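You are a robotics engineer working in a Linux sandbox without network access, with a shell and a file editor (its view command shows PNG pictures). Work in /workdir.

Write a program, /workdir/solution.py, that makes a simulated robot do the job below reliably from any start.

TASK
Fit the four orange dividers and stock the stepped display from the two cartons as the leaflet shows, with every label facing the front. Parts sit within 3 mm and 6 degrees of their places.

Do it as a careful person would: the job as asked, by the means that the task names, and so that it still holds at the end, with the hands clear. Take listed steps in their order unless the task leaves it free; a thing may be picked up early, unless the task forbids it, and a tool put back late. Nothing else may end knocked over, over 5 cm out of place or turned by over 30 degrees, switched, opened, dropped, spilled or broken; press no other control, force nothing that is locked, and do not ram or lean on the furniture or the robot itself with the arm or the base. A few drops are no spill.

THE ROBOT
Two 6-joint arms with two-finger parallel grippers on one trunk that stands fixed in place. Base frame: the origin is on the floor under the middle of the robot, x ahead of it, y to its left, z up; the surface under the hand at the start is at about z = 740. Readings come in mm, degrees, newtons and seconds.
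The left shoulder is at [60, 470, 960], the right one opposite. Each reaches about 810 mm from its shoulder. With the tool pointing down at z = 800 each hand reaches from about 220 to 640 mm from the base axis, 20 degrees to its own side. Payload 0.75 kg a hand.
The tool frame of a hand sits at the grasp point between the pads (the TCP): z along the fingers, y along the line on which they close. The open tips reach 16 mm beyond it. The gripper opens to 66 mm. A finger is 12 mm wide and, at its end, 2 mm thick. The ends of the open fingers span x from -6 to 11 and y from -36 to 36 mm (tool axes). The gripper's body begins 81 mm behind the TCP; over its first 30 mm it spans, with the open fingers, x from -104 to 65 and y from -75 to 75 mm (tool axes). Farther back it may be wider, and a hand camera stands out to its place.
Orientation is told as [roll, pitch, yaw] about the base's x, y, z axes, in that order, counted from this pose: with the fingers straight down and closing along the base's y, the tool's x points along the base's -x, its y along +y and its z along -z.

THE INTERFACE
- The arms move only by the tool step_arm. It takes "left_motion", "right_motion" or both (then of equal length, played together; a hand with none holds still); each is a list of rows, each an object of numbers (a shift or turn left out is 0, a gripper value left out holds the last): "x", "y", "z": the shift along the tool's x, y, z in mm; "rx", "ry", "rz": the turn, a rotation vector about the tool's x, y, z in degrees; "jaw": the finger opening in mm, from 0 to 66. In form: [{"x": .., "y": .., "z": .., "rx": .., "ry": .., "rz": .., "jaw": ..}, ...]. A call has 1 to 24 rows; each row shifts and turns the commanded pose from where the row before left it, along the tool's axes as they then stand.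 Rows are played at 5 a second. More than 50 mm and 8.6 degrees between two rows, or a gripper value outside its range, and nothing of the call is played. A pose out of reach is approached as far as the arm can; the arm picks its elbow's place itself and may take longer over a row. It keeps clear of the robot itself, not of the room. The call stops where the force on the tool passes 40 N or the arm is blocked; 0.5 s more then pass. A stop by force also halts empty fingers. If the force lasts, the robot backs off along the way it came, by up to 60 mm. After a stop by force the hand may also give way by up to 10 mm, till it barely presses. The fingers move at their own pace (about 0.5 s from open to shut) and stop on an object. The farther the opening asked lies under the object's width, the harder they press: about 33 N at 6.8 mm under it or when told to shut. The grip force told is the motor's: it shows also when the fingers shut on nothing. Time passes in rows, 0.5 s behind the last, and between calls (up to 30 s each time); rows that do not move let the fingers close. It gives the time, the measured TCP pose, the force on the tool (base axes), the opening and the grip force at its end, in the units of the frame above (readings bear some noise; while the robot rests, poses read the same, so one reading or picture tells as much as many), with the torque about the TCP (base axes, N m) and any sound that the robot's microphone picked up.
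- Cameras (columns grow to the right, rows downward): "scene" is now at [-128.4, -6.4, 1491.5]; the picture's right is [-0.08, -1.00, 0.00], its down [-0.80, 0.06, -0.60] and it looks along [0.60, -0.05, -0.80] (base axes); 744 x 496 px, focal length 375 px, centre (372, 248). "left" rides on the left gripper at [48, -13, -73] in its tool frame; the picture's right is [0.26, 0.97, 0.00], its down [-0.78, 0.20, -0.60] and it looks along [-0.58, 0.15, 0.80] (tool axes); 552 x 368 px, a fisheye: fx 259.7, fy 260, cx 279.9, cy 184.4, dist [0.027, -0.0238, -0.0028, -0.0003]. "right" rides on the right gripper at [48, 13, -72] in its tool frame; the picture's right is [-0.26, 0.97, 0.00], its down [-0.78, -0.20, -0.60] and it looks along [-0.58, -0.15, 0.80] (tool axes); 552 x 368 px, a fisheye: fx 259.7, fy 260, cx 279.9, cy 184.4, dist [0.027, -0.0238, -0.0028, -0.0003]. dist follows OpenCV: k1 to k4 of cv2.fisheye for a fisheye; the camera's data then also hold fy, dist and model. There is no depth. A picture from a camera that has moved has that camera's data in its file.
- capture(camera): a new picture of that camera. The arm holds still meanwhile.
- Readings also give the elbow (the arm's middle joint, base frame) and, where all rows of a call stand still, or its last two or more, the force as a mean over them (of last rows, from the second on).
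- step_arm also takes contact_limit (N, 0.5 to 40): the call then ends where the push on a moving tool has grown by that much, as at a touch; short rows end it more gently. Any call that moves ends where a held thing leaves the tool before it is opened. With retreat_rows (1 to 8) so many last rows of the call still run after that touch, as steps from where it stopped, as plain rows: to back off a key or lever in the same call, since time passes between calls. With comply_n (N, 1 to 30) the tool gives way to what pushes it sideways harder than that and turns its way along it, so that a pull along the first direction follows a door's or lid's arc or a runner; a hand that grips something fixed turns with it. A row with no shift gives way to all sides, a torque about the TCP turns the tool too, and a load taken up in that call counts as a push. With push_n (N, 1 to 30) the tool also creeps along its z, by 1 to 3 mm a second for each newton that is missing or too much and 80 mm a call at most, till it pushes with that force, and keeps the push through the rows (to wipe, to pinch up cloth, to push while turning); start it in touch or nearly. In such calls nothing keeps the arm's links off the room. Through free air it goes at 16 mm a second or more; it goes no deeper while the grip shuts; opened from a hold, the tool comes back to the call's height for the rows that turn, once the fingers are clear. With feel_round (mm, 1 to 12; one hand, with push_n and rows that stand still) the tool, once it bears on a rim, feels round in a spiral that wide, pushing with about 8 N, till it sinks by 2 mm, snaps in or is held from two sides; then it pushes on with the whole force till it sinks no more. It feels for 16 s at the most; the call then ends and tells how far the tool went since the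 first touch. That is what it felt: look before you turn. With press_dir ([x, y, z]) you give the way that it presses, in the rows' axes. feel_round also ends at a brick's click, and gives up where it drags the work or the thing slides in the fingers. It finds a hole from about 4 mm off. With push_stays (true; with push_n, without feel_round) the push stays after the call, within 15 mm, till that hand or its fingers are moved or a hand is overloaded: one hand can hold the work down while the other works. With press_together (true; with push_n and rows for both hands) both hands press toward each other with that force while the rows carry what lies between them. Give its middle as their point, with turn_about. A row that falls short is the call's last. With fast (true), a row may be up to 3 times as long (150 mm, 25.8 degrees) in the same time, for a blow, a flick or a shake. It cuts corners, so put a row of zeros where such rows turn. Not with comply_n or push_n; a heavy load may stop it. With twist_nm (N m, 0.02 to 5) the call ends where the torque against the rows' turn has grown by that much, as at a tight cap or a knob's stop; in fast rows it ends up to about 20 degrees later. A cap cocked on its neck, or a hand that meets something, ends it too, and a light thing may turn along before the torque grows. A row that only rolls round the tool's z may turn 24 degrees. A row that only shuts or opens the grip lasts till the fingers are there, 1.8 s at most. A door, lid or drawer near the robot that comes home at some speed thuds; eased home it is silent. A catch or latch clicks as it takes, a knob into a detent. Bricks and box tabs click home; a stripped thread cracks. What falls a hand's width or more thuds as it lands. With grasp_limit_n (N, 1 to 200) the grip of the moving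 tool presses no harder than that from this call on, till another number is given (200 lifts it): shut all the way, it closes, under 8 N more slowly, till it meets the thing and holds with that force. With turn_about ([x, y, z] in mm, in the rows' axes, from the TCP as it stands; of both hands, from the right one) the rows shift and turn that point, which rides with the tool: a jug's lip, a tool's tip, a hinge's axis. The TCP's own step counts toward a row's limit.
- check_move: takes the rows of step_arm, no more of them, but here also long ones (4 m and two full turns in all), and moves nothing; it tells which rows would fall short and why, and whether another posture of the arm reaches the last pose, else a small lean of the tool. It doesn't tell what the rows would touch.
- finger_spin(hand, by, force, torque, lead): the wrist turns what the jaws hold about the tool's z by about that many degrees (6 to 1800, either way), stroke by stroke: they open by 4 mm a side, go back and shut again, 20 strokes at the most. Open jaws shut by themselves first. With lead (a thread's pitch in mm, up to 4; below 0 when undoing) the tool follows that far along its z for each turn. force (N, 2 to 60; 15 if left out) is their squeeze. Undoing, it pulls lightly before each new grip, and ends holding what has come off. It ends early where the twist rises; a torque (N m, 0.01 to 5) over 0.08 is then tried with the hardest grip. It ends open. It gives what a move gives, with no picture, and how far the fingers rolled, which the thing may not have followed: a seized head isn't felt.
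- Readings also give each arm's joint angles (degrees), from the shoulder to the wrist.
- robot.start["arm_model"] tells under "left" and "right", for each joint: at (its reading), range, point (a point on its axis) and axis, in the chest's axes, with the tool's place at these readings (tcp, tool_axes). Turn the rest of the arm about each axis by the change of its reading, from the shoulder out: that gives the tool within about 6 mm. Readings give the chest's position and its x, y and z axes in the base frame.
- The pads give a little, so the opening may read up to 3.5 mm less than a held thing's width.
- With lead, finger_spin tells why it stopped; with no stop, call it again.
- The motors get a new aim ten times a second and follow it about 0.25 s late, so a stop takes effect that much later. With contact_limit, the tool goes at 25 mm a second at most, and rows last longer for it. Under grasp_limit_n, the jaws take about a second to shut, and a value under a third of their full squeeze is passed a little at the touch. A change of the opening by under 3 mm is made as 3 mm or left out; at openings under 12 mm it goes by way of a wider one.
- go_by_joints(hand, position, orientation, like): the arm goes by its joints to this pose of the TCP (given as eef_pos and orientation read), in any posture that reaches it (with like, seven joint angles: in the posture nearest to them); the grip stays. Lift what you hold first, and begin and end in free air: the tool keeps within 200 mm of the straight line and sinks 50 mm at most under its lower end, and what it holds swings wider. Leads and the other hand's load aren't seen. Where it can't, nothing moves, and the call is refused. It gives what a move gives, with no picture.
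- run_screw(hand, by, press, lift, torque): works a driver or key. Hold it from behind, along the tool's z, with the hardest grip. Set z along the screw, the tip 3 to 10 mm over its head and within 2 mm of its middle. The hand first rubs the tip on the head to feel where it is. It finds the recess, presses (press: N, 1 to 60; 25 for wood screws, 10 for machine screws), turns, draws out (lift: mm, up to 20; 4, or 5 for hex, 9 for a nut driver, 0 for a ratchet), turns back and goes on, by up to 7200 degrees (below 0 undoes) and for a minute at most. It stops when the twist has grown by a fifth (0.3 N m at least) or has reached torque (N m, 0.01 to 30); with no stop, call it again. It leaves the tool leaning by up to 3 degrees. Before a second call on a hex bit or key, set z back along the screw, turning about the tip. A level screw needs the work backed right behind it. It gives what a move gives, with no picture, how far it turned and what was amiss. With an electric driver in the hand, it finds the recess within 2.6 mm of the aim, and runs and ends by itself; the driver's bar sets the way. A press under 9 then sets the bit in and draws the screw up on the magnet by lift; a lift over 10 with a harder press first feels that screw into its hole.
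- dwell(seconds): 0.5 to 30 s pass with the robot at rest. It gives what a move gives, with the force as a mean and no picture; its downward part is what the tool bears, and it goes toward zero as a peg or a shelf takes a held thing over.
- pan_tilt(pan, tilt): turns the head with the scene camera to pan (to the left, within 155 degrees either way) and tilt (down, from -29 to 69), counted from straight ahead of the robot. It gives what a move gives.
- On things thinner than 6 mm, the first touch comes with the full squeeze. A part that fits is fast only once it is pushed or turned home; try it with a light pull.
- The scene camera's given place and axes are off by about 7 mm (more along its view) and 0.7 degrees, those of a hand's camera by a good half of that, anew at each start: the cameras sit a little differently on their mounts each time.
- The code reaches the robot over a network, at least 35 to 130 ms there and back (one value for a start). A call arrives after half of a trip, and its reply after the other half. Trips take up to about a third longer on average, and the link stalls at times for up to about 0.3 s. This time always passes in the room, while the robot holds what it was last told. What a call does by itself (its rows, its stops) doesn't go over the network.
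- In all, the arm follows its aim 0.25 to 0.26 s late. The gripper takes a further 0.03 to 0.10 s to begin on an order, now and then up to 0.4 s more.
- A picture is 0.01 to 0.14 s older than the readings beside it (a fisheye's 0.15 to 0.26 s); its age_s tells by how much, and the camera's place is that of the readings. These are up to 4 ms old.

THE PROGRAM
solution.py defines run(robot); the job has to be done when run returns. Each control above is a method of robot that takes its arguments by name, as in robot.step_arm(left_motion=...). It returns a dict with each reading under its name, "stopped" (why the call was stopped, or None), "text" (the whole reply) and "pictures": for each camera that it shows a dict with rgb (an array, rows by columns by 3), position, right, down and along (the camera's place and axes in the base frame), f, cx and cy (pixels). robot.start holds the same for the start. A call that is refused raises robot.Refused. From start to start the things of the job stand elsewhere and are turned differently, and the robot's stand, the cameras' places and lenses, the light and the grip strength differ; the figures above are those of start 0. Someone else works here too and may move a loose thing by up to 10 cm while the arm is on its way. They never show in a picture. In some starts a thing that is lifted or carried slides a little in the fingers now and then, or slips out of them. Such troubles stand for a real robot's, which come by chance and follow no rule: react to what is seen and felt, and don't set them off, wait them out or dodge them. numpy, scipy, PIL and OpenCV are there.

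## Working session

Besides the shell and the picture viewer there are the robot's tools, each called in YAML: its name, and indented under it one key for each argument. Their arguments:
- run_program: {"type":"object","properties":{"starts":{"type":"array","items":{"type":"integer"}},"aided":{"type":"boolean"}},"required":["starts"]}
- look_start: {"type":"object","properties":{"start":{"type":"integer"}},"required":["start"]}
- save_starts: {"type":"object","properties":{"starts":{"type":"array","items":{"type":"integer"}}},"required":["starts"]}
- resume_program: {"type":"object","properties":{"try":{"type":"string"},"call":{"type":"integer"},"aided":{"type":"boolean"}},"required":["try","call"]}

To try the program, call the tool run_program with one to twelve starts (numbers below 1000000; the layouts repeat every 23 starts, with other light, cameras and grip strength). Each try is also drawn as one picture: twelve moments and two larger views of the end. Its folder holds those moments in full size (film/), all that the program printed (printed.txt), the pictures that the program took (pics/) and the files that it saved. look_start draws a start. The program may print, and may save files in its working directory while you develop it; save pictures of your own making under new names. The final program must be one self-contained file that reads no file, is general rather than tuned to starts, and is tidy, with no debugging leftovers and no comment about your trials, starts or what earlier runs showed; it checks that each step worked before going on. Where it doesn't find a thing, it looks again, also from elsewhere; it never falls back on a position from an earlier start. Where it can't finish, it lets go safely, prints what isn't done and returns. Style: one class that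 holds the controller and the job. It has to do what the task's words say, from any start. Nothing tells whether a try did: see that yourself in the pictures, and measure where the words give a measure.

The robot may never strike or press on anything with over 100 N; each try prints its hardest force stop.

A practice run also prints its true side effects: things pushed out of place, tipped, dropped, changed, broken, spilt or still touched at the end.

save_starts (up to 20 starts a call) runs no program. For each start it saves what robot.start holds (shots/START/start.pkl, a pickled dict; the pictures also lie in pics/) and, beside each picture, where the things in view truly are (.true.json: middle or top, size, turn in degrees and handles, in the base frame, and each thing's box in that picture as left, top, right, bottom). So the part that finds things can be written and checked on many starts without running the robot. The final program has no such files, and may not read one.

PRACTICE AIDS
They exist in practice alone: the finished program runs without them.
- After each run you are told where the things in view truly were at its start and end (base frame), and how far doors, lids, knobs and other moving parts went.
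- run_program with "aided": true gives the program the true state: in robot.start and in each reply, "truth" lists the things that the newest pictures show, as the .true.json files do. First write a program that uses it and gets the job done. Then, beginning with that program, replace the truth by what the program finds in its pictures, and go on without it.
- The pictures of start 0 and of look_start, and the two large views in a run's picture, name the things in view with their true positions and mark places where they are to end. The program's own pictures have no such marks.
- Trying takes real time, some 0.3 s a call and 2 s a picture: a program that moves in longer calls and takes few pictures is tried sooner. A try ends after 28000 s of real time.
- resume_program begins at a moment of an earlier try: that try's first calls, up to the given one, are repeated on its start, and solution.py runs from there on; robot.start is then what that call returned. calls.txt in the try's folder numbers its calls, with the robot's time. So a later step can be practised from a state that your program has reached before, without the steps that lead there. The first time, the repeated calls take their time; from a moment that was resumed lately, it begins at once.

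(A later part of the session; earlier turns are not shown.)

```bash
cd /workdir/w; cat p3_see.py p4_fit.py
```

```text
# ------------------------------------------------------------------ pictures


def make_view(picture, frame=None):
    """A picture with its lens and the pose of its camera."""
    if frame is None:
        axes = np.array([picture['right'], picture['down'], picture['along']]).T
        frame = pose(picture['position'], Rotation.from_matrix(axes).as_matrix())
    image = np.asarray(picture['rgb'], np.float32)
    view = Record(image=image, light=(image / 255) ** GAMMA, pose=frame, guess=frame, dist=picture.get('dist'), blockers=[],
                  focal=np.array([picture['f'], picture.get('fy', picture['f'])]),
                  centre=np.array([picture['cx'], picture['cy']]), free=np.zeros(image.shape[:2], np.uint8))
    view.free[3:-3, 3:-3] = 1
    view.grey = np.log(cv2.GaussianBlur(image.mean(2), (0, 0), 0.6) + 15)
    if view.dist is not None:
        rows, columns = np.indices(view.free.shape)
        view.free[np.hypot(columns - view.centre[0], rows - view.centre[1]) > LENS_RADIUS] = 0
    return view


def bend(view, angle):
    return 1 + sum(k * angle ** (2 * n + 2) for n, k in enumerate(view.dist))


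def project(view, points):
    local = (points - view.pose[:3, 3]) @ view.pose[:3, :3]
    if view.dist is None:
        return local[..., :2] / np.maximum(local[..., 2:], 1) * view.focal + view.centre
    off = norm(local[..., :2]) + 1e-9
    angle = np.minimum(np.arctan2(off, local[..., 2]), 1.45)
    return local[..., :2] * (angle * bend(view, angle) / off)[..., None] * view.focal + view.centre


def rays_of(view, pixels):
    flat = (pixels - view.centre) / view.focal
    if view.dist is not None:
        angle = off = norm(flat) + 1e-9
        for _ in range(5):
            angle = np.minimum(off / bend(view, angle), 1.45)
        flat = flat * (np.tan(angle) / off)[..., None]
    return unit(np.concatenate([flat, np.ones_like(flat[..., :1])], -1)) @ view.pose[:3, :3].T


def lookup(image, pixels, method=cv2.INTER_LINEAR):
    """The image's values at any array of pixels; zero outside of it."""
    flat = np.asarray(pixels, np.float32).reshape(-1, 2)
    padded = np.resize(flat, (len(flat) // 1024 + 1, 1024, 2))
    values = cv2.remap(image, padded, None, method).reshape(-1, *image.shape[2:])
    return values[:len(flat)].reshape(*pixels.shape[:-1], *image.shape[2:])


def is_free(view, pixels):
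    return lookup(view.free, pixels, cv2.INTER_NEAREST) > 0


def pixel_rates(view, points, pivot):
    """How the points' pixels move with each of the six numbers of a nudge: (points, 2, 6)."""
    base = project(view, points)
    shift = np.stack([project(view, points + 0.05 * axis) - base for axis in (X, Y, Z)], -1) / 0.05
    return np.concatenate([shift, np.radians(np.cross((points - pivot)[:, None], shift))], -1)


def outline(view, thing, others):
    """The samples of the thing's edges that should show as a change of colour."""
    form, eye = thing.shape, view.pose[:3, 3]
    facing = np.einsum('nsk,nk->ns', form.sides, carry(inverse(thing.pose), eye) - form.edge) > 0
    index = np.flatnonzero(facing[:, 0] != facing[:, 1])
    index = index[is_free(view, project(view, carry(thing.pose, form.edge[index])))]
    if not len(index):
        return Record(index=index)

    def moved(by):
        return project(view, carry(thing.pose, form.edge[index] + by))

    pixels = moved(0)
    along = (moved(0.1 * form.along[index]) - pixels) * 10
    normals = unit(along[:, ::-1] * [-1, 1])
    normals *= np.sign(((moved(0.1 * form.sides[index].sum(1)) - pixels) * normals).sum(1))[:, None]
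    probes = pixels + np.array([-2, -0.3, 0.3, 2])[:, None, None] * normals
    _, which, solid, colour = cast(eye, rays_of(view, probes.reshape(-1, 2)), [thing] + others)
    which, solid, colour = which.reshape(4, -1), solid.reshape(4, -1), colour.reshape(4, -1, 3)
    distinct = (norm(colour[2] - colour[1]) > 0.15) | (form.shaded & (which[2] != 0))
    keep = ((which[1] == 0) & (solid[1] == form.owner[index]) & distinct
            & (norm(colour[0] - colour[1]) < 0.15) & (norm(colour[3] - colour[2]) < 0.15))
    return Record(index=index[keep], normals=normals[keep], inside=colour[1, keep], outside=colour[2, keep],
                  length=np.minimum(norm(along[keep]), 6), shaded=form.shaded)


def find_edges(view, pixels, marks, reach):
    """Looks along the marks' normals for their change of colour: offsets in pixels, and which were found."""
    steps = np.arange(-reach - 1.5, reach + 1.6, 0.5)
    sideways = np.array([-1.2, 0, 1.2])[:, None, None, None] * (marks.normals[:, ::-1] * [-1, 1])[:, None]
    probes = pixels[:, None] + steps[:, None] * marks.normals[:, None] + sideways
    profile = lookup(view.light, probes, cv2.INTER_CUBIC).mean(0)
    rise = (profile[:, 4:] + 2 * profile[:, 3:-1] - 2 * profile[:, 1:-3] - profile[:, :-4]) / 4
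    change = marks.outside ** GAMMA - marks.inside ** GAMMA
    expected = norm(change) / norm(marks.outside ** GAMMA + marks.inside ** GAMMA)
    slope = np.einsum('nsc,nc->ns', rise, unit(change))
    if marks.shaded:
        trust = np.minimum(expected, 0.6)[:, None]
        slope, expected = trust * slope + (1 - trust) * norm(rise), expected / 2
    steps, light = steps[3:-3], norm(profile[:, 3:-3]) + 0.01
    peaks = (slope[:, 1:-1] >= slope[:, :-2]) & (slope[:, 1:-1] >= slope[:, 2:])
    best = (peaks * slope[:, 1:-1] / light ** 0.6 * np.exp(-0.5 * (steps / reach) ** 2)).argmax(1)
    rows = np.arange(len(best))
    before, peak, after = (slope[rows, best + k] for k in range(3))
    offsets = steps[best] + np.clip(0.25 * (before - after) / (before - 2 * peak + after - 1e-12), -0.5, 0.5)
    return offsets, peaks[rows, best] & (peak / light[rows, best] > np.maximum(0.045, 0.13 * expected))


def spread(*spans):
    """Every combination of the given values, one in each row."""
    return np.stack(np.meshgrid(*spans, indexing='ij'), -1).reshape(-1, len(spans))


def edge_scores(view, thing, others, options, blur):
    """How well the thing's outline meets the picture's edges at each of many poses near its own."""
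    marks = outline(view, thing, others)
    if not len(marks.index):
        return np.zeros(len(options))
    few = slice(None, None, len(marks.index) // 250 + 1)
    pixels = project(view, thing.shape.edge[marks.index[few]] @ options[:, :3, :3].transpose(0, 2, 1) + options[:, None, :3, 3])
    image = np.log(cv2.GaussianBlur(view.image, (0, 0), blur) + 12)
    step = lookup(image, pixels + blur * marks.normals[few]) - lookup(image, pixels - blur * marks.normals[few])
    change = np.log((marks.outside + 0.06) / (marks.inside + 0.06))[few]
    agreement = np.tanh(4 * np.einsum('mnc,nc->mn', step, change) / (norm(change) ** 2 + 0.3)) * is_free(view, pixels)
    return agreement @ marks.length[few] / marks.length[few].sum()


def depth_map(view, things):
    """The distance to the nearest of the things at or beside every fourth pixel."""
    height, width = view.free.shape
    pixels = spread(np.arange(0, height + 3, 4), np.arange(0, width + 3, 4))[:, ::-1]
    depth = cast(view.pose[:3, 3], rays_of(view, pixels), things)[0].reshape((height + 6) // 4, -1)
    return cv2.erode(np.minimum(depth, 1e4).astype(np.float32), np.ones((3, 3)))


def label_in_view(view, frame, label, depth):
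    """The label's points, their pixels and how well each is seen."""
    points = carry(frame, label.points)
    pixels, sight = project(view, points), view.pose[:3, 3] - points
    facing = (label.normals @ frame[:3, :3].T * unit(sight)).sum(-1)
    clear = is_free(view, pixels) & (lookup(depth, pixels / 4, cv2.INTER_NEAREST) > norm(sight) - 3)
    return points, pixels, (np.clip((facing - 0.2) / 0.25, 0, 1) * clear).astype(np.float32)


def band(layers, weight, blur):
    """The layers without their grain and without their shading."""
    stack = np.dstack([layers * weight[..., None], weight + 1e-4]).astype(np.float32)
    fine, broad = (cv2.GaussianBlur(stack, (0, 0), sigma) for sigma in (blur, 3.5 + blur))
    return fine[..., :-1] / fine[..., -1:] - broad[..., :-1] / broad[..., -1:]


# ------------------------------------------------------------------ fitting poses to pictures


def firmness(*spreads):
    """The information matrix of a nudge whose six numbers have these standard deviations."""
    return np.diag(1 / np.square(spreads))


def edge_evidence(view, thing, marks, reach):
    """Normal equations for a nudge of the thing that brings its edges onto those in the picture."""
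    points = carry(thing.pose, thing.shape.edge[marks.index])
    offsets, found = find_edges(view, project(view, points), marks, reach)
    rates = np.einsum('nk,nkj->nj', marks.normals, pixel_rates(view, points, thing.pose[:3, 3]))
    scale = max(0.45, reach / 4)
    agreement = found / (1 + (offsets / scale) ** 2) ** 2
    weights = agreement * marks.length / 25 / scale ** 2
    return rates.T @ (rates * weights[:, None]), rates.T @ (weights * offsets), agreement @ marks.length, marks.length.sum()


def likeness(ink, seen, weight):
    """The correlation of a label with what is seen of it, and the ratio of their strengths."""
    ink_power, seen_power = (weight * ink ** 2).sum() + 1e-6, (weight * seen ** 2).sum() + 1e-6
    return (weight * ink * seen).sum() / np.sqrt(ink_power * seen_power), np.sqrt(seen_power / ink_power), ink_power


def label_score(view, frame, form, depth, blur=1.3):
    """How surely the labels show at this pose: correlation, less for a scrap of a label."""
    best = 0
    for label in form.labels:
        _, pixels, weight = label_in_view(view, frame, label, depth)
        if weight.sum() > 150:
            ink, seen = np.moveaxis(band(np.dstack([label.ink, lookup(view.grey, pixels)]), weight, blur), -1, 0)
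            correlation, _, power = likeness(ink, seen, weight)
            best = max(best, correlation * power / (power + 1))
    return best


def label_evidence(view, thing, depth, reach):
    """Normal equations for a nudge of the thing that brings its labels onto those in the picture."""
    matrix, vector, blur = np.zeros((6, 6)), np.zeros(6), max(0.8, reach / 4)
    for label in thing.shape.labels:
        points, pixels, weight = label_in_view(view, thing.pose, label, depth)
        if weight.sum() < 150:
            continue
        slope = np.dstack([lookup(view.grey, pixels + step) - lookup(view.grey, pixels - step) for step in np.eye(2) / 2])
        rates = pixel_rates(view, points.reshape(-1, 3), thing.pose[:3, 3]).reshape(*slope.shape, 6)
        layers = np.dstack([label.ink, lookup(view.grey, pixels), np.einsum('hwk,hwkj->hwj', slope, rates)])
        layers, weight = band(layers, weight, blur).reshape(-1, 8), weight.ravel()
        correlation, gain, _ = likeness(layers[:, 0], layers[:, 1], weight)
        if correlation > 0.35:
            misses, rates = gain * layers[:, 0] - layers[:, 1], layers[:, 2:]
            noise = np.average(misses ** 2, weights=weight)
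            weight = weight / (1 + misses ** 2 / (9 * noise)) / (noise * 250 * blur ** 2)
            matrix += rates.T @ (rates * weight[:, None])
            vector += rates.T @ (weight * misses)
    return matrix, vector


def as_camera_nudge(view, thing):
    """The nudge of the thing that looks the same as a nudge of the camera: 6x6."""
    out = -np.eye(6)
    out[:3, 3:] = np.radians(np.cross(np.eye(3), view.pose[:3, 3] - thing.pose[:3, 3])).T
    return out


def around(thing, view, scenery):
    return [other for other in scenery + view.blockers if other is not thing]


def fit(views, shown, loose, scenery, reaches, labels=True):
    """Moves the cameras and the loose things until the shown things match the pictures.

    Each of them is tied to its .guess by its .firm. The shown things get a .match from 0 to 1.
    """
    movers = views + loose
    pairs = [Record(view=view, thing=thing) for thing in shown for view in views]
    for pair in pairs:
        pair.others = around(pair.thing, pair.view, scenery)
        pair.depth = depth_map(pair.view, pair.others) if labels and pair.thing.shape.labels else None
    for turn, reach in enumerate(reaches):
        matrix, vector = np.zeros((6 * len(movers),) * 2), np.zeros(6 * len(movers))
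        for thing in shown:
            thing.agreed = thing.seen = 0
        for pair in pairs:
            view, thing = pair.view, pair.thing
            if turn == 0 or reach != reaches[turn - 1] or thing.shape.shaded:
                pair.marks = outline(view, thing, pair.others)
            if not len(pair.marks.index):
                continue
            normal, right, agreed, seen = edge_evidence(view, thing, pair.marks, reach)
            thing.agreed, thing.seen = thing.agreed + agreed, thing.seen + seen
            if pair.depth is not None:
                more = label_evidence(view, thing, pair.depth, reach)
                normal, right = normal + more[0], right + more[1]
            link = np.hstack([as_camera_nudge(view, thing) * (mover is view) + np.eye(6) * (mover is thing)
                              for mover in movers])
            matrix += link.T @ normal @ link
            vector += link.T @ right
        spans = [slice(6 * place, 6 * place + 6) for place in range(len(movers))]
        for mover, span in zip(movers, spans):
            mover.evidence = matrix[span, span].copy()
            matrix[span, span] += mover.firm
            vector[span] += mover.firm @ difference(mover.pose, mover.guess)
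        doubt = np.linalg.inv(matrix)
        for mover, span in zip(movers, spans):
            mover.pose, mover.doubt = nudged(mover.pose, doubt[span] @ vector), doubt[span, span]
    for thing in shown:
        thing.match = thing.agreed / (thing.seen + 20)


def turned(frame, angle):
    return frame @ pose(turn=Z * angle)


def peaks(scores, places, apart, count):
    """The indices of the best scores whose places lie apart."""
    scores, chosen = scores.copy(), []
    while len(chosen) < count and np.isfinite(scores.max()):
        chosen.append(scores.argmax())
        scores[norm(places - places[chosen[-1]]) < apart] = -np.inf
    return chosen


def locate(view, thing, scenery, span, rise, any_heading):
    """The best fit of a standing thing within span of its place and about rise of its height, as a new record."""
    form, others = thing.shape, around(thing, view, scenery)
    depth = depth_map(view, others) if form.labels else None
    shifts = spread(*[np.linspace(-span, span, 2 * round(span / 1.8) + 1)] * 2, (-rise, 0, rise))
    options, scores = [], []
    for turn in (0,) if not any_heading else (0, 180) if form is BOX else range(0, 180, 30) if form in (TALC, GLUE) else (0,):
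        trial = Record(shape=form, pose=turned(thing.pose, turn))
        options += [shifted(trial.pose, shift) for shift in shifts]
        scores += list(edge_scores(view, trial, others, np.array(options[-len(shifts):]), 2.5))
    trials, camera = [], Record(**vars(view))
    camera.guess, camera.firm, camera.blockers = view.pose, 1e6 * np.eye(6), []
    places = np.c_[np.array(options)[:, :2, 3], 3 * (form is BOX) * np.array(options)[:, :2, 0]]
    for index in peaks(np.array(scores), places, 5, 4):
        trial = Record(shape=form, pose=options[index], guess=pose(thing.pose[:3, 3], options[index][:3, :3]),
                       firm=firmness(span / 4, span / 4, rise, 0.2, 0.2, span))
        fit([camera], [trial], [trial], others, (7, 5, 4, 3), labels=False)
        if form.labels and form is not BOX:
            turns = range(0, 360, 4) if any_heading else range(-12, 13, 3)
            turn = max(turns, key=lambda turn: label_score(view, turned(trial.pose, turn), form, depth, 1.8))
            trial.pose, trial.guess = turned(trial.pose, turn), turned(trial.guess, turn)
        fit([camera], [trial], [trial], others, (6, 4, 3, 3, 2, 2))
        trial.label = label_score(view, trial.pose, form, depth)
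        trials.append(trial)
        if trial.match > 0.5 and (trial.label > 0.8 or not form.labels):
            break
    return max(trials, key=lambda trial: trial.match + trial.label)


def locate_held(view, thing, scenery, expected=0.0):
    """The best fit of a thing between the fingers, as a new record; sought widely if it matches less than expected."""
    axes, others = view.tool[:3, :3], around(thing, view, scenery)
    grip, camera = carry(thing.pose, thing.grasp.spot), Record(**vars(view))
    camera.guess, camera.firm, camera.blockers = view.pose, 1e6 * np.eye(6), []

    def settled(start, reaches):
        about_grip = np.eye(6)
        about_grip[:3, 3:] = np.radians(np.cross(np.eye(3), grip - start[:3, 3])).T
        link = np.kron(np.eye(2), axes.T) @ about_grip
        trial = Record(shape=thing.shape, pose=start, guess=start, firm=link.T @ firmness(2, 0.7, 2, 2, 2, 1.5) @ link)
        fit([camera], [trial], [trial], others, reaches)
        return trial

    trials = [settled(thing.pose, (9, 9, 6, 6, 4, 3, 3, 2, 2))]
    if trials[0].match < 0.75 * expected:
        slides = spread(range(-18, 19, 3), [0], range(-18, 19, 3), [0], range(-24, 25, 4), [0])
        options = np.array([nudged(thing.pose, (slide.reshape(2, 3) @ axes.T).ravel(), grip) for slide in slides])
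        for index in peaks(edge_scores(view, thing, others, options, 4), slides, 7, 4):
            trials.append(settled(options[index], (9, 9, 6, 6, 4, 3, 3, 2, 2)))
    return max(trials, key=lambda trial: trial.match)


def likely_displays(view, options):
    """Of many poses of the display, three apart whose teal strips lie best on teal in the picture."""
    red, green, blue = np.moveaxis(cv2.GaussianBlur(view.image, (0, 0), 0.7) + 6, -1, 0)
    teal = np.clip((np.log(np.minimum(green, 1.1 * blue) / red) - 0.1) / 0.3, 0, 1) * view.free
    teal = cv2.GaussianBlur(teal, (0, 0), 1 if view.dist is None else 3)
    ys = np.r_[np.linspace(-205, 205, 24), -235, -222, 222, 235]
    points = np.array([(x, y, z) for x, z in ((0, 6), (0, 18), (88.6, 52), (176.9, 84), (176.9, 112)) for y in ys])
    pixels = project(view, points @ options[:, :3, :3].transpose(0, 2, 1) + options[:, None, :3, 3])
    scores = lookup(teal, pixels) @ np.where(np.abs(points[:, 1]) < 214, 1, -1)
    return options[peaks(scores, pixels.reshape(len(options), -1) / np.sqrt(len(points)), 8, 3)]
```

```bash
cd /workdir/w; cat p5_arm.py p6_plan.py p7_robot.py
```

```text
# ------------------------------------------------------------------ the arms

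SIDES = {'left': 1, 'right': -1}
LINKS = ((0, 0, 0), (0, 0, 0), (60, 0, 300), (0, 0, 200), (0, 0, 100), (0, 0, 70), (0, 0, 129.8))
AXES = np.array([Z, Y, Y, Z, Y, Z, Z])
UPPER_ARM, FOREARM, HAND = np.hypot(60, 300), 300.0, 199.8
CRANK = np.degrees(np.arctan2(60, 300))
# Weight (N) and its centre for the link behind each joint.
WEIGHTS = np.array([0, 9.8, 7.4, 0, 1.2, 5.9])
CENTRES = np.array([(0, 0, 0, 1), (20, 0, 200, 1), (0, 0, 130, 1), (0, 0, 0, 1), (0, 0, 50, 1), (-15, 0, 30, 1)])
COMMAND_RANGE = ((-170, -90, 14, -170, 7, -172), (170, 69.9, 160, 170, 124, 172))


def shoulder(hand):
    return np.array([60.0, 470 * SIDES[hand], 960])


def chain(hand, joints):
    """The frames behind the six joints, and last that of the tool."""
    frames = [pose(shoulder(hand))]
    for link, axis, angle in zip(LINKS, AXES, [*joints, 0]):
        frames.append(frames[-1] @ pose(link, axis * angle))
    return np.array(frames[1:])


def loads(frames, carried=0.0):
    """The torque (N m) that the weight of the arm and of what it carries puts on each joint."""
    centres = np.einsum('jab,jb->ja', frames[:6, :3], CENTRES)
    levers = (np.triu(WEIGHTS * np.ones((6, 1)))[..., None] * (centres - frames[:6, None, :3, 3])).sum(1)
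    levers += carried * (frames[6, :3, 3] - frames[:6, :3, 3])
    axes = np.einsum('jab,jb->ja', frames[:6, :3, :3], AXES[:6])
    return (levers[:, 0] * axes[:, 1] - levers[:, 1] * axes[:, 0]) / 1000


def wrist_of(tool):
    return tool[..., :3, 3] - HAND * tool[..., :3, 2]


def joints_for(hand, tool):
    """Joint angles for one tool pose or many; the arm is straight where it can't reach."""
    x, y, z = np.moveaxis(wrist_of(tool) - shoulder(hand), -1, 0)
    waist = np.arctan2(y, x)
    elbow = np.arccos(np.clip((x * x + y * y + z * z - UPPER_ARM ** 2 - FOREARM ** 2) / (2 * UPPER_ARM * FOREARM), -1, 1))
    upper = np.arctan2(np.hypot(x, y), z) - np.arctan2(FOREARM * np.sin(elbow), UPPER_ARM + FOREARM * np.cos(elbow))
    out = np.stack([np.cos(waist), np.sin(waist), 0 * waist], -1)
    along = out * np.sin(upper + elbow)[..., None] + Z * np.cos(upper + elbow)[..., None]
    across = np.cross(Z, out)
    m = np.stack([np.cross(across, along), across, along], -2) @ tool[..., :3, :3]
    angles = [waist, upper, elbow, np.arctan2(m[..., 1, 2], m[..., 0, 2]),
              np.arccos(np.clip(m[..., 2, 2], -1, 1)), np.arctan2(m[..., 2, 1], -m[..., 2, 0])]
    return np.degrees(np.stack(angles, -1)) + [0, -CRANK, CRANK, 0, 0, 0]


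def tool_pose(place, azimuth, pitch, roll=0.0):
    """Fingers down, leant forward by pitch and sideways by roll, then turned to the azimuth."""
    return pose(place, Z * azimuth) @ pose(turn=X * roll) @ pose(turn=Y * (180 - pitch))


def pulled_in(hand, tool):
    """The tool pose moved level toward the shoulder as far as the arm's reach asks."""
    arm = wrist_of(tool) - shoulder(hand)
    room = np.sqrt(max(590 ** 2 - arm[2] ** 2, 1)) - max(0, -0.2 * arm[2])
    return shifted(tool, -unit(arm * [1, 1, 0]) * max(0, norm(arm[:2]) - room))


def strain(joints):
    """A cost that grows toward the joints' limits, the straight elbow and the straight wrist."""
    room = np.minimum(joints - [-120, -50, 21, -135, 13, -160], [120, 69.3, 150, 135, 120, 160] - joints)
    return np.where(room.min(-1) > 0, np.exp(-np.abs(room) / [5, 4, 8, 25, 10, 15]).sum(-1), np.inf)


# The joints stick: at rest each lies within a band about its aim, set off and widened by its load.
def sag(torques):
    return np.array([0, -0.8, 1.5, 0, -0.2, 0]) + torques * [0, 0.18, -0.52, 0.6, 1.0, 0]


def drag(torques):
    return np.array([0.13, 0.2, 0.1, 0.25, 0.15, 0.25]) + np.abs(torques) * [0, 0.095, 0.13, 0.3, 0.4, 0]


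def skin(xs, ys, zs, spacing=13):
    """Points on the faces of a block."""
    points = block(*(np.linspace(low, high, int((high - low) / spacing) + 2) for low, high in (xs, ys, zs)))
    return points[(np.isin(points[:, 0], xs)) | np.isin(points[:, 1], ys) | np.isin(points[:, 2], zs)]


HAND_SKIN = np.vstack([skin((-20, 23), (-75, 75), (-103, -80), 10), skin((23, 65), (-24, 24), (-92, -68), 10),
                       skin((-104, -30), (-25, 25), (-138, -100)), skin((-38, 38), (-38, 38), (-220, -103), 20)])
ARM_SKIN = skin((-35, 35), (-35, 35), (60, 300), 35)
FINGER_SKIN = FINGERS[1].edge[::3]


def arm_points(frames, jaw):
    finger = FINGER_SKIN + Y * jaw / 2
    return np.vstack([carry(frames[-1], np.vstack([finger, finger * [1, -1, 1], HAND_SKIN])), carry(frames[2], ARM_SKIN)])


def cheapest_way(costs):
    """The nodes from the first to the second along the cheapest edges; None if there is no way."""
    total, before = dijkstra(np.where(np.isfinite(costs), costs, 0), indices=0, return_predecessors=True)
    way = [1]
    while np.isfinite(total[1]) and way[-1]:
        way.append(before[way[-1]])
    return way[::-1] if np.isfinite(total[1]) else None


# ------------------------------------------------------------------ how things are held and where they go

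OPEN, LIFT, STAND_OFF = 66, 42, 50
PITCHES = (0, 12, 24, 35, 45, 53, 60, 66, 72)


def grasps_at(spot, width, cost=0.0, azimuths=range(-180, 180, 10), pitches=PITCHES, roll=0, slope=90, short=0):
    """Poses of the tool in a thing's frame, aimed at the spot and short of it by so much.

    The hand comes along its fingers, or at the slope if that is steeper.
    """
    return [Record(tool=tool_pose(spot, azimuth, pitch, roll) @ pose(-short * Z), spot=np.array(spot, float), width=width,
                   cost=cost + abs(pitch - 25) / 50, away=pose(turn=Y * max(pitch - slope, 0))[:3, :3] @ -Z)
            for azimuth in azimuths for pitch in pitches]


def backed(tool, grasp, distance=STAND_OFF):
    return tool @ pose(grasp.away * distance)


def kind(form, name, weight, squeeze, grasps, period=360):
    form.name, form.weight, form.squeeze, form.grasps, form.period = name, weight, squeeze, grasps, period
    form.tools = np.array([[grasp.tool, backed(grasp.tool, grasp), shifted(grasp.tool, Z * LIFT / 2)] for grasp in grasps])


kind(TALC, 'talc', 1.5, 20, grasps_at((0, 0, 157), 44, short=6))
kind(CAN, 'can', 1.2, 18, grasps_at((0, 0, 116), 49, 0.1) + grasps_at((0, 0, 88), 49, -0.1, pitches=PITCHES[3:]))
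kind(GEL, 'gel', 1.5, 18, grasps_at((0, 0, 128), 30, 0.2, short=6) + grasps_at((0, 0, 78), 52, 0, pitches=PITCHES[3:]))
kind(TUB, 'tub', 0.6, 12, grasps_at((0, 0, 79), 51, short=7))
kind(GLUE, 'glue', 0.8, 15, grasps_at((0, 0, 86), 19, short=11))
kind(BOX, 'toothpaste', 1.0, 10, [grasp for side in (1, -1) for grasp in (
    grasps_at((0, 0, 28), 40, 0.0, (90 * side,), PITCHES[:4])
    + grasps_at((-4.4, 0, 36), 42, 0.3, (90 * side,), (0, 12, 24), -14 * side))])
kind(DIVIDER, 'divider', 0.15, 30, [grasp for x, cost, pitches in ((0, 0, PITCHES[:5]), (-18, 0.2, PITCHES[2:]), (-30, 0.5, PITCHES[4:]))
                                    for grasp in grasps_at((x, 0, 37), 4, cost, (0,), pitches, slope=30)], 180)

# The leaflet's steps in their order: what goes where, in the display's frame.
STEPS = (
    [(DIVIDER, BACK[0], y, BACK[1] + 1) for y in SLOTS],
    [(DIVIDER, FRONT[0], y, FRONT[1] + 1) for y in SLOTS],
    [(form, BACK[0], y, BACK[1]) for form, y in ((TALC, 168.6), (TALC, 79.8), (CAN, -9.9), (CAN, -85.1), (GEL, -171.8))],
    [(BOX, FRONT[0], 124.2, FRONT[1])],
    [(BOX, FRONT[0], 124.2, FRONT[1] + 34)],
    [(form, FRONT[0], y, FRONT[1]) for form, y in ((TUB, -9.9), (TUB, -85.1), (GLUE, -171.8))])


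# ------------------------------------------------------------------ the robot and its job

# What is calibrated: the display's x, y, z and heading, and for each arm its joints' offsets,
# their give under load and the camera's seat on the hand.
OWN = {'left': slice(4, 19), 'right': slice(19, 34)}
ERROR_SPREAD = np.array([15, 15, 2, 1.5] + [1, 1, 1, 2.5, 2.5, 2.5, 0.1, 0.2, 0.4, 4, 4, 4, 0.4, 0.4, 0.4] * 2)
SIGHTING_NOISE = np.diag(np.square([0.25, 0.25, 0.25, 0.06, 0.06, 0.06]))
# Views for the calibration: ahead of and beside the display's origin, height, azimuth inward, pitch.
CALIBRATION_VIEWS = ((-70, 130, 240, 10, 0), (-30, 40, 165, 0, 0), (20, 170, 180, 50, 0), (0, 0, 150, 40, 25),
                     (-70, 60, 125, -20, 15), (-50, 120, 120, 0, 40), (10, 50, 130, 70, 35), (-40, 20, 115, 0, 55))


class Trouble(Exception):
    """A step did not work out."""


class Stocker:
    def __init__(self, robot):
        self.robot = robot
        self.arms = {hand: Record(bias=np.zeros(6), doubt=1, way=np.zeros(6), held=None, parked=False) for hand in SIDES}
        self.errors, self.sightings = np.zeros(len(ERROR_SPREAD)), []
        self.display = Record(shape=DISPLAY, pose=pose((520, 0, TABLE)))
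        self.display_guess = self.display.pose
        self.things = []
        self.note(robot.start)
        for hand, arm in self.arms.items():
            arm.aim = arm.read
            arm.mount = inverse(arm.read) @ make_view(robot.start['pictures'][hand]).pose

    # -------------------------------------------------------------- where the hands truly are

    def note(self, reply):
        for hand, arm in self.arms.items():
            turn = Rotation.from_euler('xyz', reply[hand + '_orientation'], degrees=True).as_matrix()
            arm.read = pose(reply[hand + '_eef_pos'], turn * [-1, 1, -1])
            arm.jaw = reply[hand + '_grip_width']

    def slack(self, hand, torques, errors):
        """True joint angles less the read ones."""
        own = errors[OWN[hand]]
        return own[:6] + torques * [0, own[6], own[7], own[8], own[8], 0]

    def tool(self, hand, read=None, errors=None):
        joints = joints_for(hand, self.arms[hand].read if read is None else read)
        torques = loads(chain(hand, joints))
        return chain(hand, joints + self.slack(hand, torques, self.errors if errors is None else errors))[-1]

    def misfit(self, sighting, errors):
        """How far a camera was seen to be from where the calibration puts it."""
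        mount = nudged(self.arms[sighting.hand].mount, errors[OWN[sighting.hand]][9:])
        if sighting.read is None:
            return difference(mount, sighting.camera)
        display = nudged(self.display_guess, np.r_[errors[:3], 0, 0, errors[3]])
        return difference(self.tool(sighting.hand, sighting.read, errors) @ mount, display @ sighting.camera)

    def learn(self, hand, read, camera, evidence):
        """Adds a camera pose as seen against the display, or with no reading against the fingers."""
        sighting = Record(hand=hand, read=read, camera=camera,
                          weight=np.linalg.solve(np.eye(6) + evidence @ SIGHTING_NOISE, evidence))
        self.sightings.append(sighting)
        for each in self.sightings if len(self.sightings) % 8 == 0 else [sighting]:
            now = self.misfit(each, self.errors)
            each.rates = np.zeros((6, len(self.errors)))
            for k in np.r_[:4, OWN[each.hand]]:
                each.rates[:, k] = (now - self.misfit(each, self.errors + 0.01 * np.eye(len(self.errors))[k])) / 0.01
        for _ in range(2):
            matrix, vector = np.diag(1 / ERROR_SPREAD ** 2), -self.errors / ERROR_SPREAD ** 2
            for each in self.sightings:
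                off = self.misfit(each, self.errors)
                trust = 1 / (1 + off @ each.weight @ off / 30) if hasattr(each, 'settled') else 1
                matrix += trust * each.rates.T @ each.weight @ each.rates
                vector += trust * each.rates.T @ each.weight @ off
            self.errors = self.errors + np.linalg.solve(matrix, vector)
            sighting.settled = True
        self.display.pose = nudged(self.display_guess, np.r_[self.errors[:3], 0, 0, self.errors[3]])

    # -------------------------------------------------------------- pictures

    def fingers(self, hand, tool):
        return [Record(shape=form, pose=tool @ pose(Y * side * self.arms[hand].jaw / 2)) for side, form in FINGERS.items()]

    def snap(self, hand):
        """A picture by the hand's camera, posed by the calibration."""
        view, arm = make_view(self.robot.capture(camera=hand)['pictures'][hand]), self.arms[hand]
        view.read, view.tool = arm.read, self.tool(hand)
        view.pose = view.guess = view.tool @ nudged(arm.mount, self.errors[OWN[hand]][9:])
        view.firm = firmness(0.5, 0.5, 0.5, 0.12, 0.12, 0.12)
        view.blockers = self.fingers(hand, view.tool)
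        return view

    def sight_fingers(self, hand):
        view = self.snap(hand)
        view.pose = view.guess = inverse(view.tool) @ view.pose
        view.firm, view.blockers = firmness(5, 5, 5, 0.4, 0.4, 0.4), []
        fingers = self.fingers(hand, np.eye(4))
        shifts = spread(*[np.arange(-12, 12.1, 1.5)] * 3)
        scores = sum(edge_scores(view, one, [other], np.array([shifted(one.pose, -shift) for shift in shifts]), 4)
                     for one, other in (fingers, fingers[::-1]))
        view.pose = shifted(view.pose, shifts[scores.argmax()])
        fit([view], fingers, [], fingers, (8, 8, 8, 5, 5, 5, 3, 3, 3, 2, 2))
        if min(finger.match for finger in fingers) > 0.3:
            self.learn(hand, None, view.pose, view.evidence / 2)
        return fingers

    def sight_display(self, hand):
        view = self.snap(hand)
        scenery, outcomes = self.obstacles(), []
        known = sum(s.hand == hand and s.read is not None for s in self.sightings)
        starts = [view.pose]
        if known < 3:
            eye, span = view.pose[:3, 3], np.linspace(-1, 1, 15) * (3 if known else 7)
            options = np.array([nudged(self.display.pose, np.r_[0, 0, 0, a, b, c], eye)
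                                for a in span for b in span for c in span[::2]])
            starts += [self.display.pose @ inverse(option) @ view.pose for option in likely_displays(view, options)]
        for view.guess in starts:
            view.pose, view.firm = view.guess, firmness(8, 8, 8, 2, 2, 2)
            fit([view], [self.display], [], scenery, (9, 9, 6, 6, 3, 3, 2, 2))
            outcomes.append((self.display.match, view.pose, view.evidence))
        match, camera, evidence = max(outcomes, key=lambda outcome: outcome[0])
        if match > 0.45:
            self.learn(hand, view.read, inverse(self.display.pose) @ camera, evidence)
        return match

    # -------------------------------------------------------------- moving

    def send(self, hand, aims, jaw=None, rest=0, **options):
        """Plays poses as the motors count them, then rests for some rows."""
        arm, rows = self.arms[hand], []
        for aim in aims:
            step = difference(arm.aim, aim)
            count = int(max(norm(step[:3]) / 49, norm(step[3:]) / 8.4)) + 1
            for _ in range(count):
                local = step.reshape(2, 3) @ arm.aim[:3, :3] / count
                rows.append(dict(zip(('x', 'y', 'z', 'rx', 'ry', 'rz'), local.ravel().tolist())))
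                arm.aim = nudged(arm.aim, step / count)
        rows += [{'x': 0.0} for _ in range(rest if rows or rest else 1)]
        if jaw is not None:
            rows[0]['jaw'] = float(np.clip(jaw, 0, OPEN))
        for first in range(0, len(rows), 24):
            reply = self.robot.step_arm(**{hand + '_motion': rows[first:first + 24]}, **options)
            self.note(reply)
            if reply['stopped'] or 'out of reach' in reply['text']:
                arm.aim = arm.read
                print(reply['text'][:400])  # DEV
                raise Trouble(f"the {hand} arm stopped: {reply['stopped'] or 'out of reach'}")

    def follow(self, hand, path, jaw=None, rest=2, free=True):
        """Takes the arm through true joint angles, leading each joint by what holds it back.

        What is left of the error after a move in free air goes into the lead of the next.
        """
        arm, aims, start = self.arms[hand], [], self.joints(hand)
        for before, joints in zip([start, *path], path):
            torques = loads(chain(hand, joints), arm.held.shape.weight if arm.held else 0)
            arm.way = np.clip(arm.way + (joints - before) / 0.25, -1, 1)
            lead = drag(torques) * arm.way - sag(torques) - self.slack(hand, torques, self.errors) + arm.bias
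            aims.append(chain(hand, np.clip(joints + lead, *COMMAND_RANGE))[-1])
        self.send(hand, aims, jaw, rest)
        arm.doubt = min(arm.doubt + 0.2 + np.abs(path[-1] - start).max() / 20, 2)
        if rest and free:
            gain = arm.doubt / (arm.doubt + 1)
            arm.bias = np.clip(arm.bias + gain * (path[-1] - self.joints(hand)), -2, 2)
            arm.doubt *= 1 - gain

    def glide(self, hand, *goals, stride=9, jaw=None, rest=2, free=True):
        """Takes the tool along straight lines."""
        poses = [self.tool(hand)]
        for goal in goals:
            start, step = poses[-1], difference(poses[-1], goal)
            count = int(max(norm(step[:3]), 3 * norm(step[3:])) / stride) + 1
            poses += [between(start, goal, share) for share in np.arange(1, count + 1) / count]
        self.follow(hand, joints_for(hand, np.array(poses[1:])), jaw, rest, free)

    def strain(self, hand, tools):
        return strain(joints_for(hand, tools) - self.errors[OWN[hand]][:6])

    def joints(self, hand):
        return joints_for(hand, self.tool(hand))

    def obstacles(self, *but):
        shelf = Record(shape=FURNITURE, pose=self.display.pose)
        return [shelf, self.display] + [thing for thing in self.things if not any(thing is other for other in but)]

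    def clearance(self, hand, joints, jaw, obstacles, load=None):
        """The least gap between the room and the arm with what it carries (points in the tool's frame)."""
        frames = chain(hand, joints)
        points = arm_points(frames, jaw)
        if load is not None:
            points = np.vstack([points, carry(frames[-1], load)])
        return gaps(points, obstacles + [BASE]).min()

    def swing(self, hand, start, goal, jaw, obstacles, load):
        """Joint angles from start to goal in steps that are the shorter the closer things are, and the risk."""
        shift = norm(chain(hand, goal)[-1][:3, 3] - chain(hand, start)[-1][:3, 3])
        length = max(shift, 4 * np.abs(goal - start).max(), 8 * np.abs(goal - start)[:2].max(), 1)
        path, share, risk = [], 0, 0
        while share < 1:
            gap = self.clearance(hand, start + share * (goal - start), jaw, obstacles, load)
            stride = min(np.clip(0.8 * gap, 7, 32), 12 + share * length, 5 + 0.5 * (1 - share) * length)
            risk += stride * (40 * np.exp(-gap / 6) if gap > 1 or not path else 1000)
            share = min(1, share + stride / length)
            path.append(start + share * (goal - start))
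        return path, length + risk

    def travel(self, hand, goal, jaw=None, rest=2):
        """Takes the tool, and what it holds, to a pose by the clearest way."""
        arm, here = self.arms[hand], self.tool(hand)
        obstacles, arm.parked = self.obstacles(arm.held), False
        load = None if arm.held is None else carry(arm.held.in_hand, arm.held.shape.edge[::4])
        width = arm.jaw if jaw is None else max(jaw, arm.jaw)
        nodes = [here, goal] + [pulled_in(hand, shifted(end, Z * rise - X * back)) for end in (here, goal)
                                for rise in (0, 45, 95, 150, 230) for back in (0, 90) if rise or back]
        joints = joints_for(hand, np.array(nodes))
        costs = 60 + norm(np.array(nodes)[:, None, :3, 3] - np.array(nodes)[:, :3, 3])
        costs[:, 2:][:, ~np.isfinite(self.strain(hand, np.array(nodes[2:])))] = np.inf
        paths = {}
        while (way := cheapest_way(costs)) and (fresh := [edge for edge in zip(way, way[1:]) if edge not in paths]):
            for a, b in fresh:
                paths[a, b], cost = self.swing(hand, joints[a], joints[b], width, obstacles, load)
                costs[a, b] = 60 + cost
        if not way or costs[way[:-1], way[1:]].sum() > 8000:
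            raise Trouble(f'the {hand} hand has no clear way')
        for edge in zip(way, way[1:]):
            self.follow(hand, paths[edge], jaw, rest if edge[1] == 1 else 0)

    def park(self, hand):
        if not self.arms[hand].parked:
            self.travel(hand, tool_pose((320, 590 * SIDES[hand], 1050), 0, 0), rest=0)
            self.arms[hand].parked = True

    def visit(self, hand, goal, jaw=None):
        """Travels with the other arm out of the way, and comes to rest for a picture."""
        self.park('left' if hand == 'right' else 'right')
        self.travel(hand, goal, jaw, rest=3)

    # -------------------------------------------------------------- getting to know the place

    def find_display(self):
        self.robot.pan_tilt(pan=0, tilt=44)
        view = make_view(self.robot.capture(camera='scene')['pictures']['scene'])
        options = np.array([pose((x, y, TABLE), Z * turn) for x in range(420, 660, 3)
                            for y in range(-200, 201, 6) for turn in (-6, -3, 0, 3, 6)])
        outcomes = []
        for option in likely_displays(view, options):
            view.pose, view.firm = view.guess, firmness(5, 5, 5, 0.4, 0.4, 0.4)
            display = Record(shape=DISPLAY, pose=option, guess=option, firm=firmness(30, 30, 0.01, 0.01, 0.01, 4))
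            fit([view], [display], [display], [display], (5, 5, 3, 3, 2, 2))
            outcomes.append(display)
        best = max(outcomes, key=lambda outcome: outcome.match)
        if best.match < 0.35:
            raise Trouble('the display is not in sight')
        self.display.pose = self.display_guess = best.pose
        return best.match

    def calibrate(self, hand):
        side = SIDES[hand]
        self.travel(hand, tool_pose((340, 200 * side, 1020), -20 * side, -10))
        for jaw in (OPEN, 40, 14):
            self.send(hand, [], jaw, rest=2)
            self.sight_fingers(hand)
        for ahead, beside, height, azimuth, pitch in CALIBRATION_VIEWS:
            spot = self.display.pose @ tool_pose((ahead, beside * side, height), -azimuth * side, pitch)
            self.travel(hand, pulled_in(hand, spot), jaw=OPEN, rest=3)
            self.sight_display(hand)
        self.park(hand)
```

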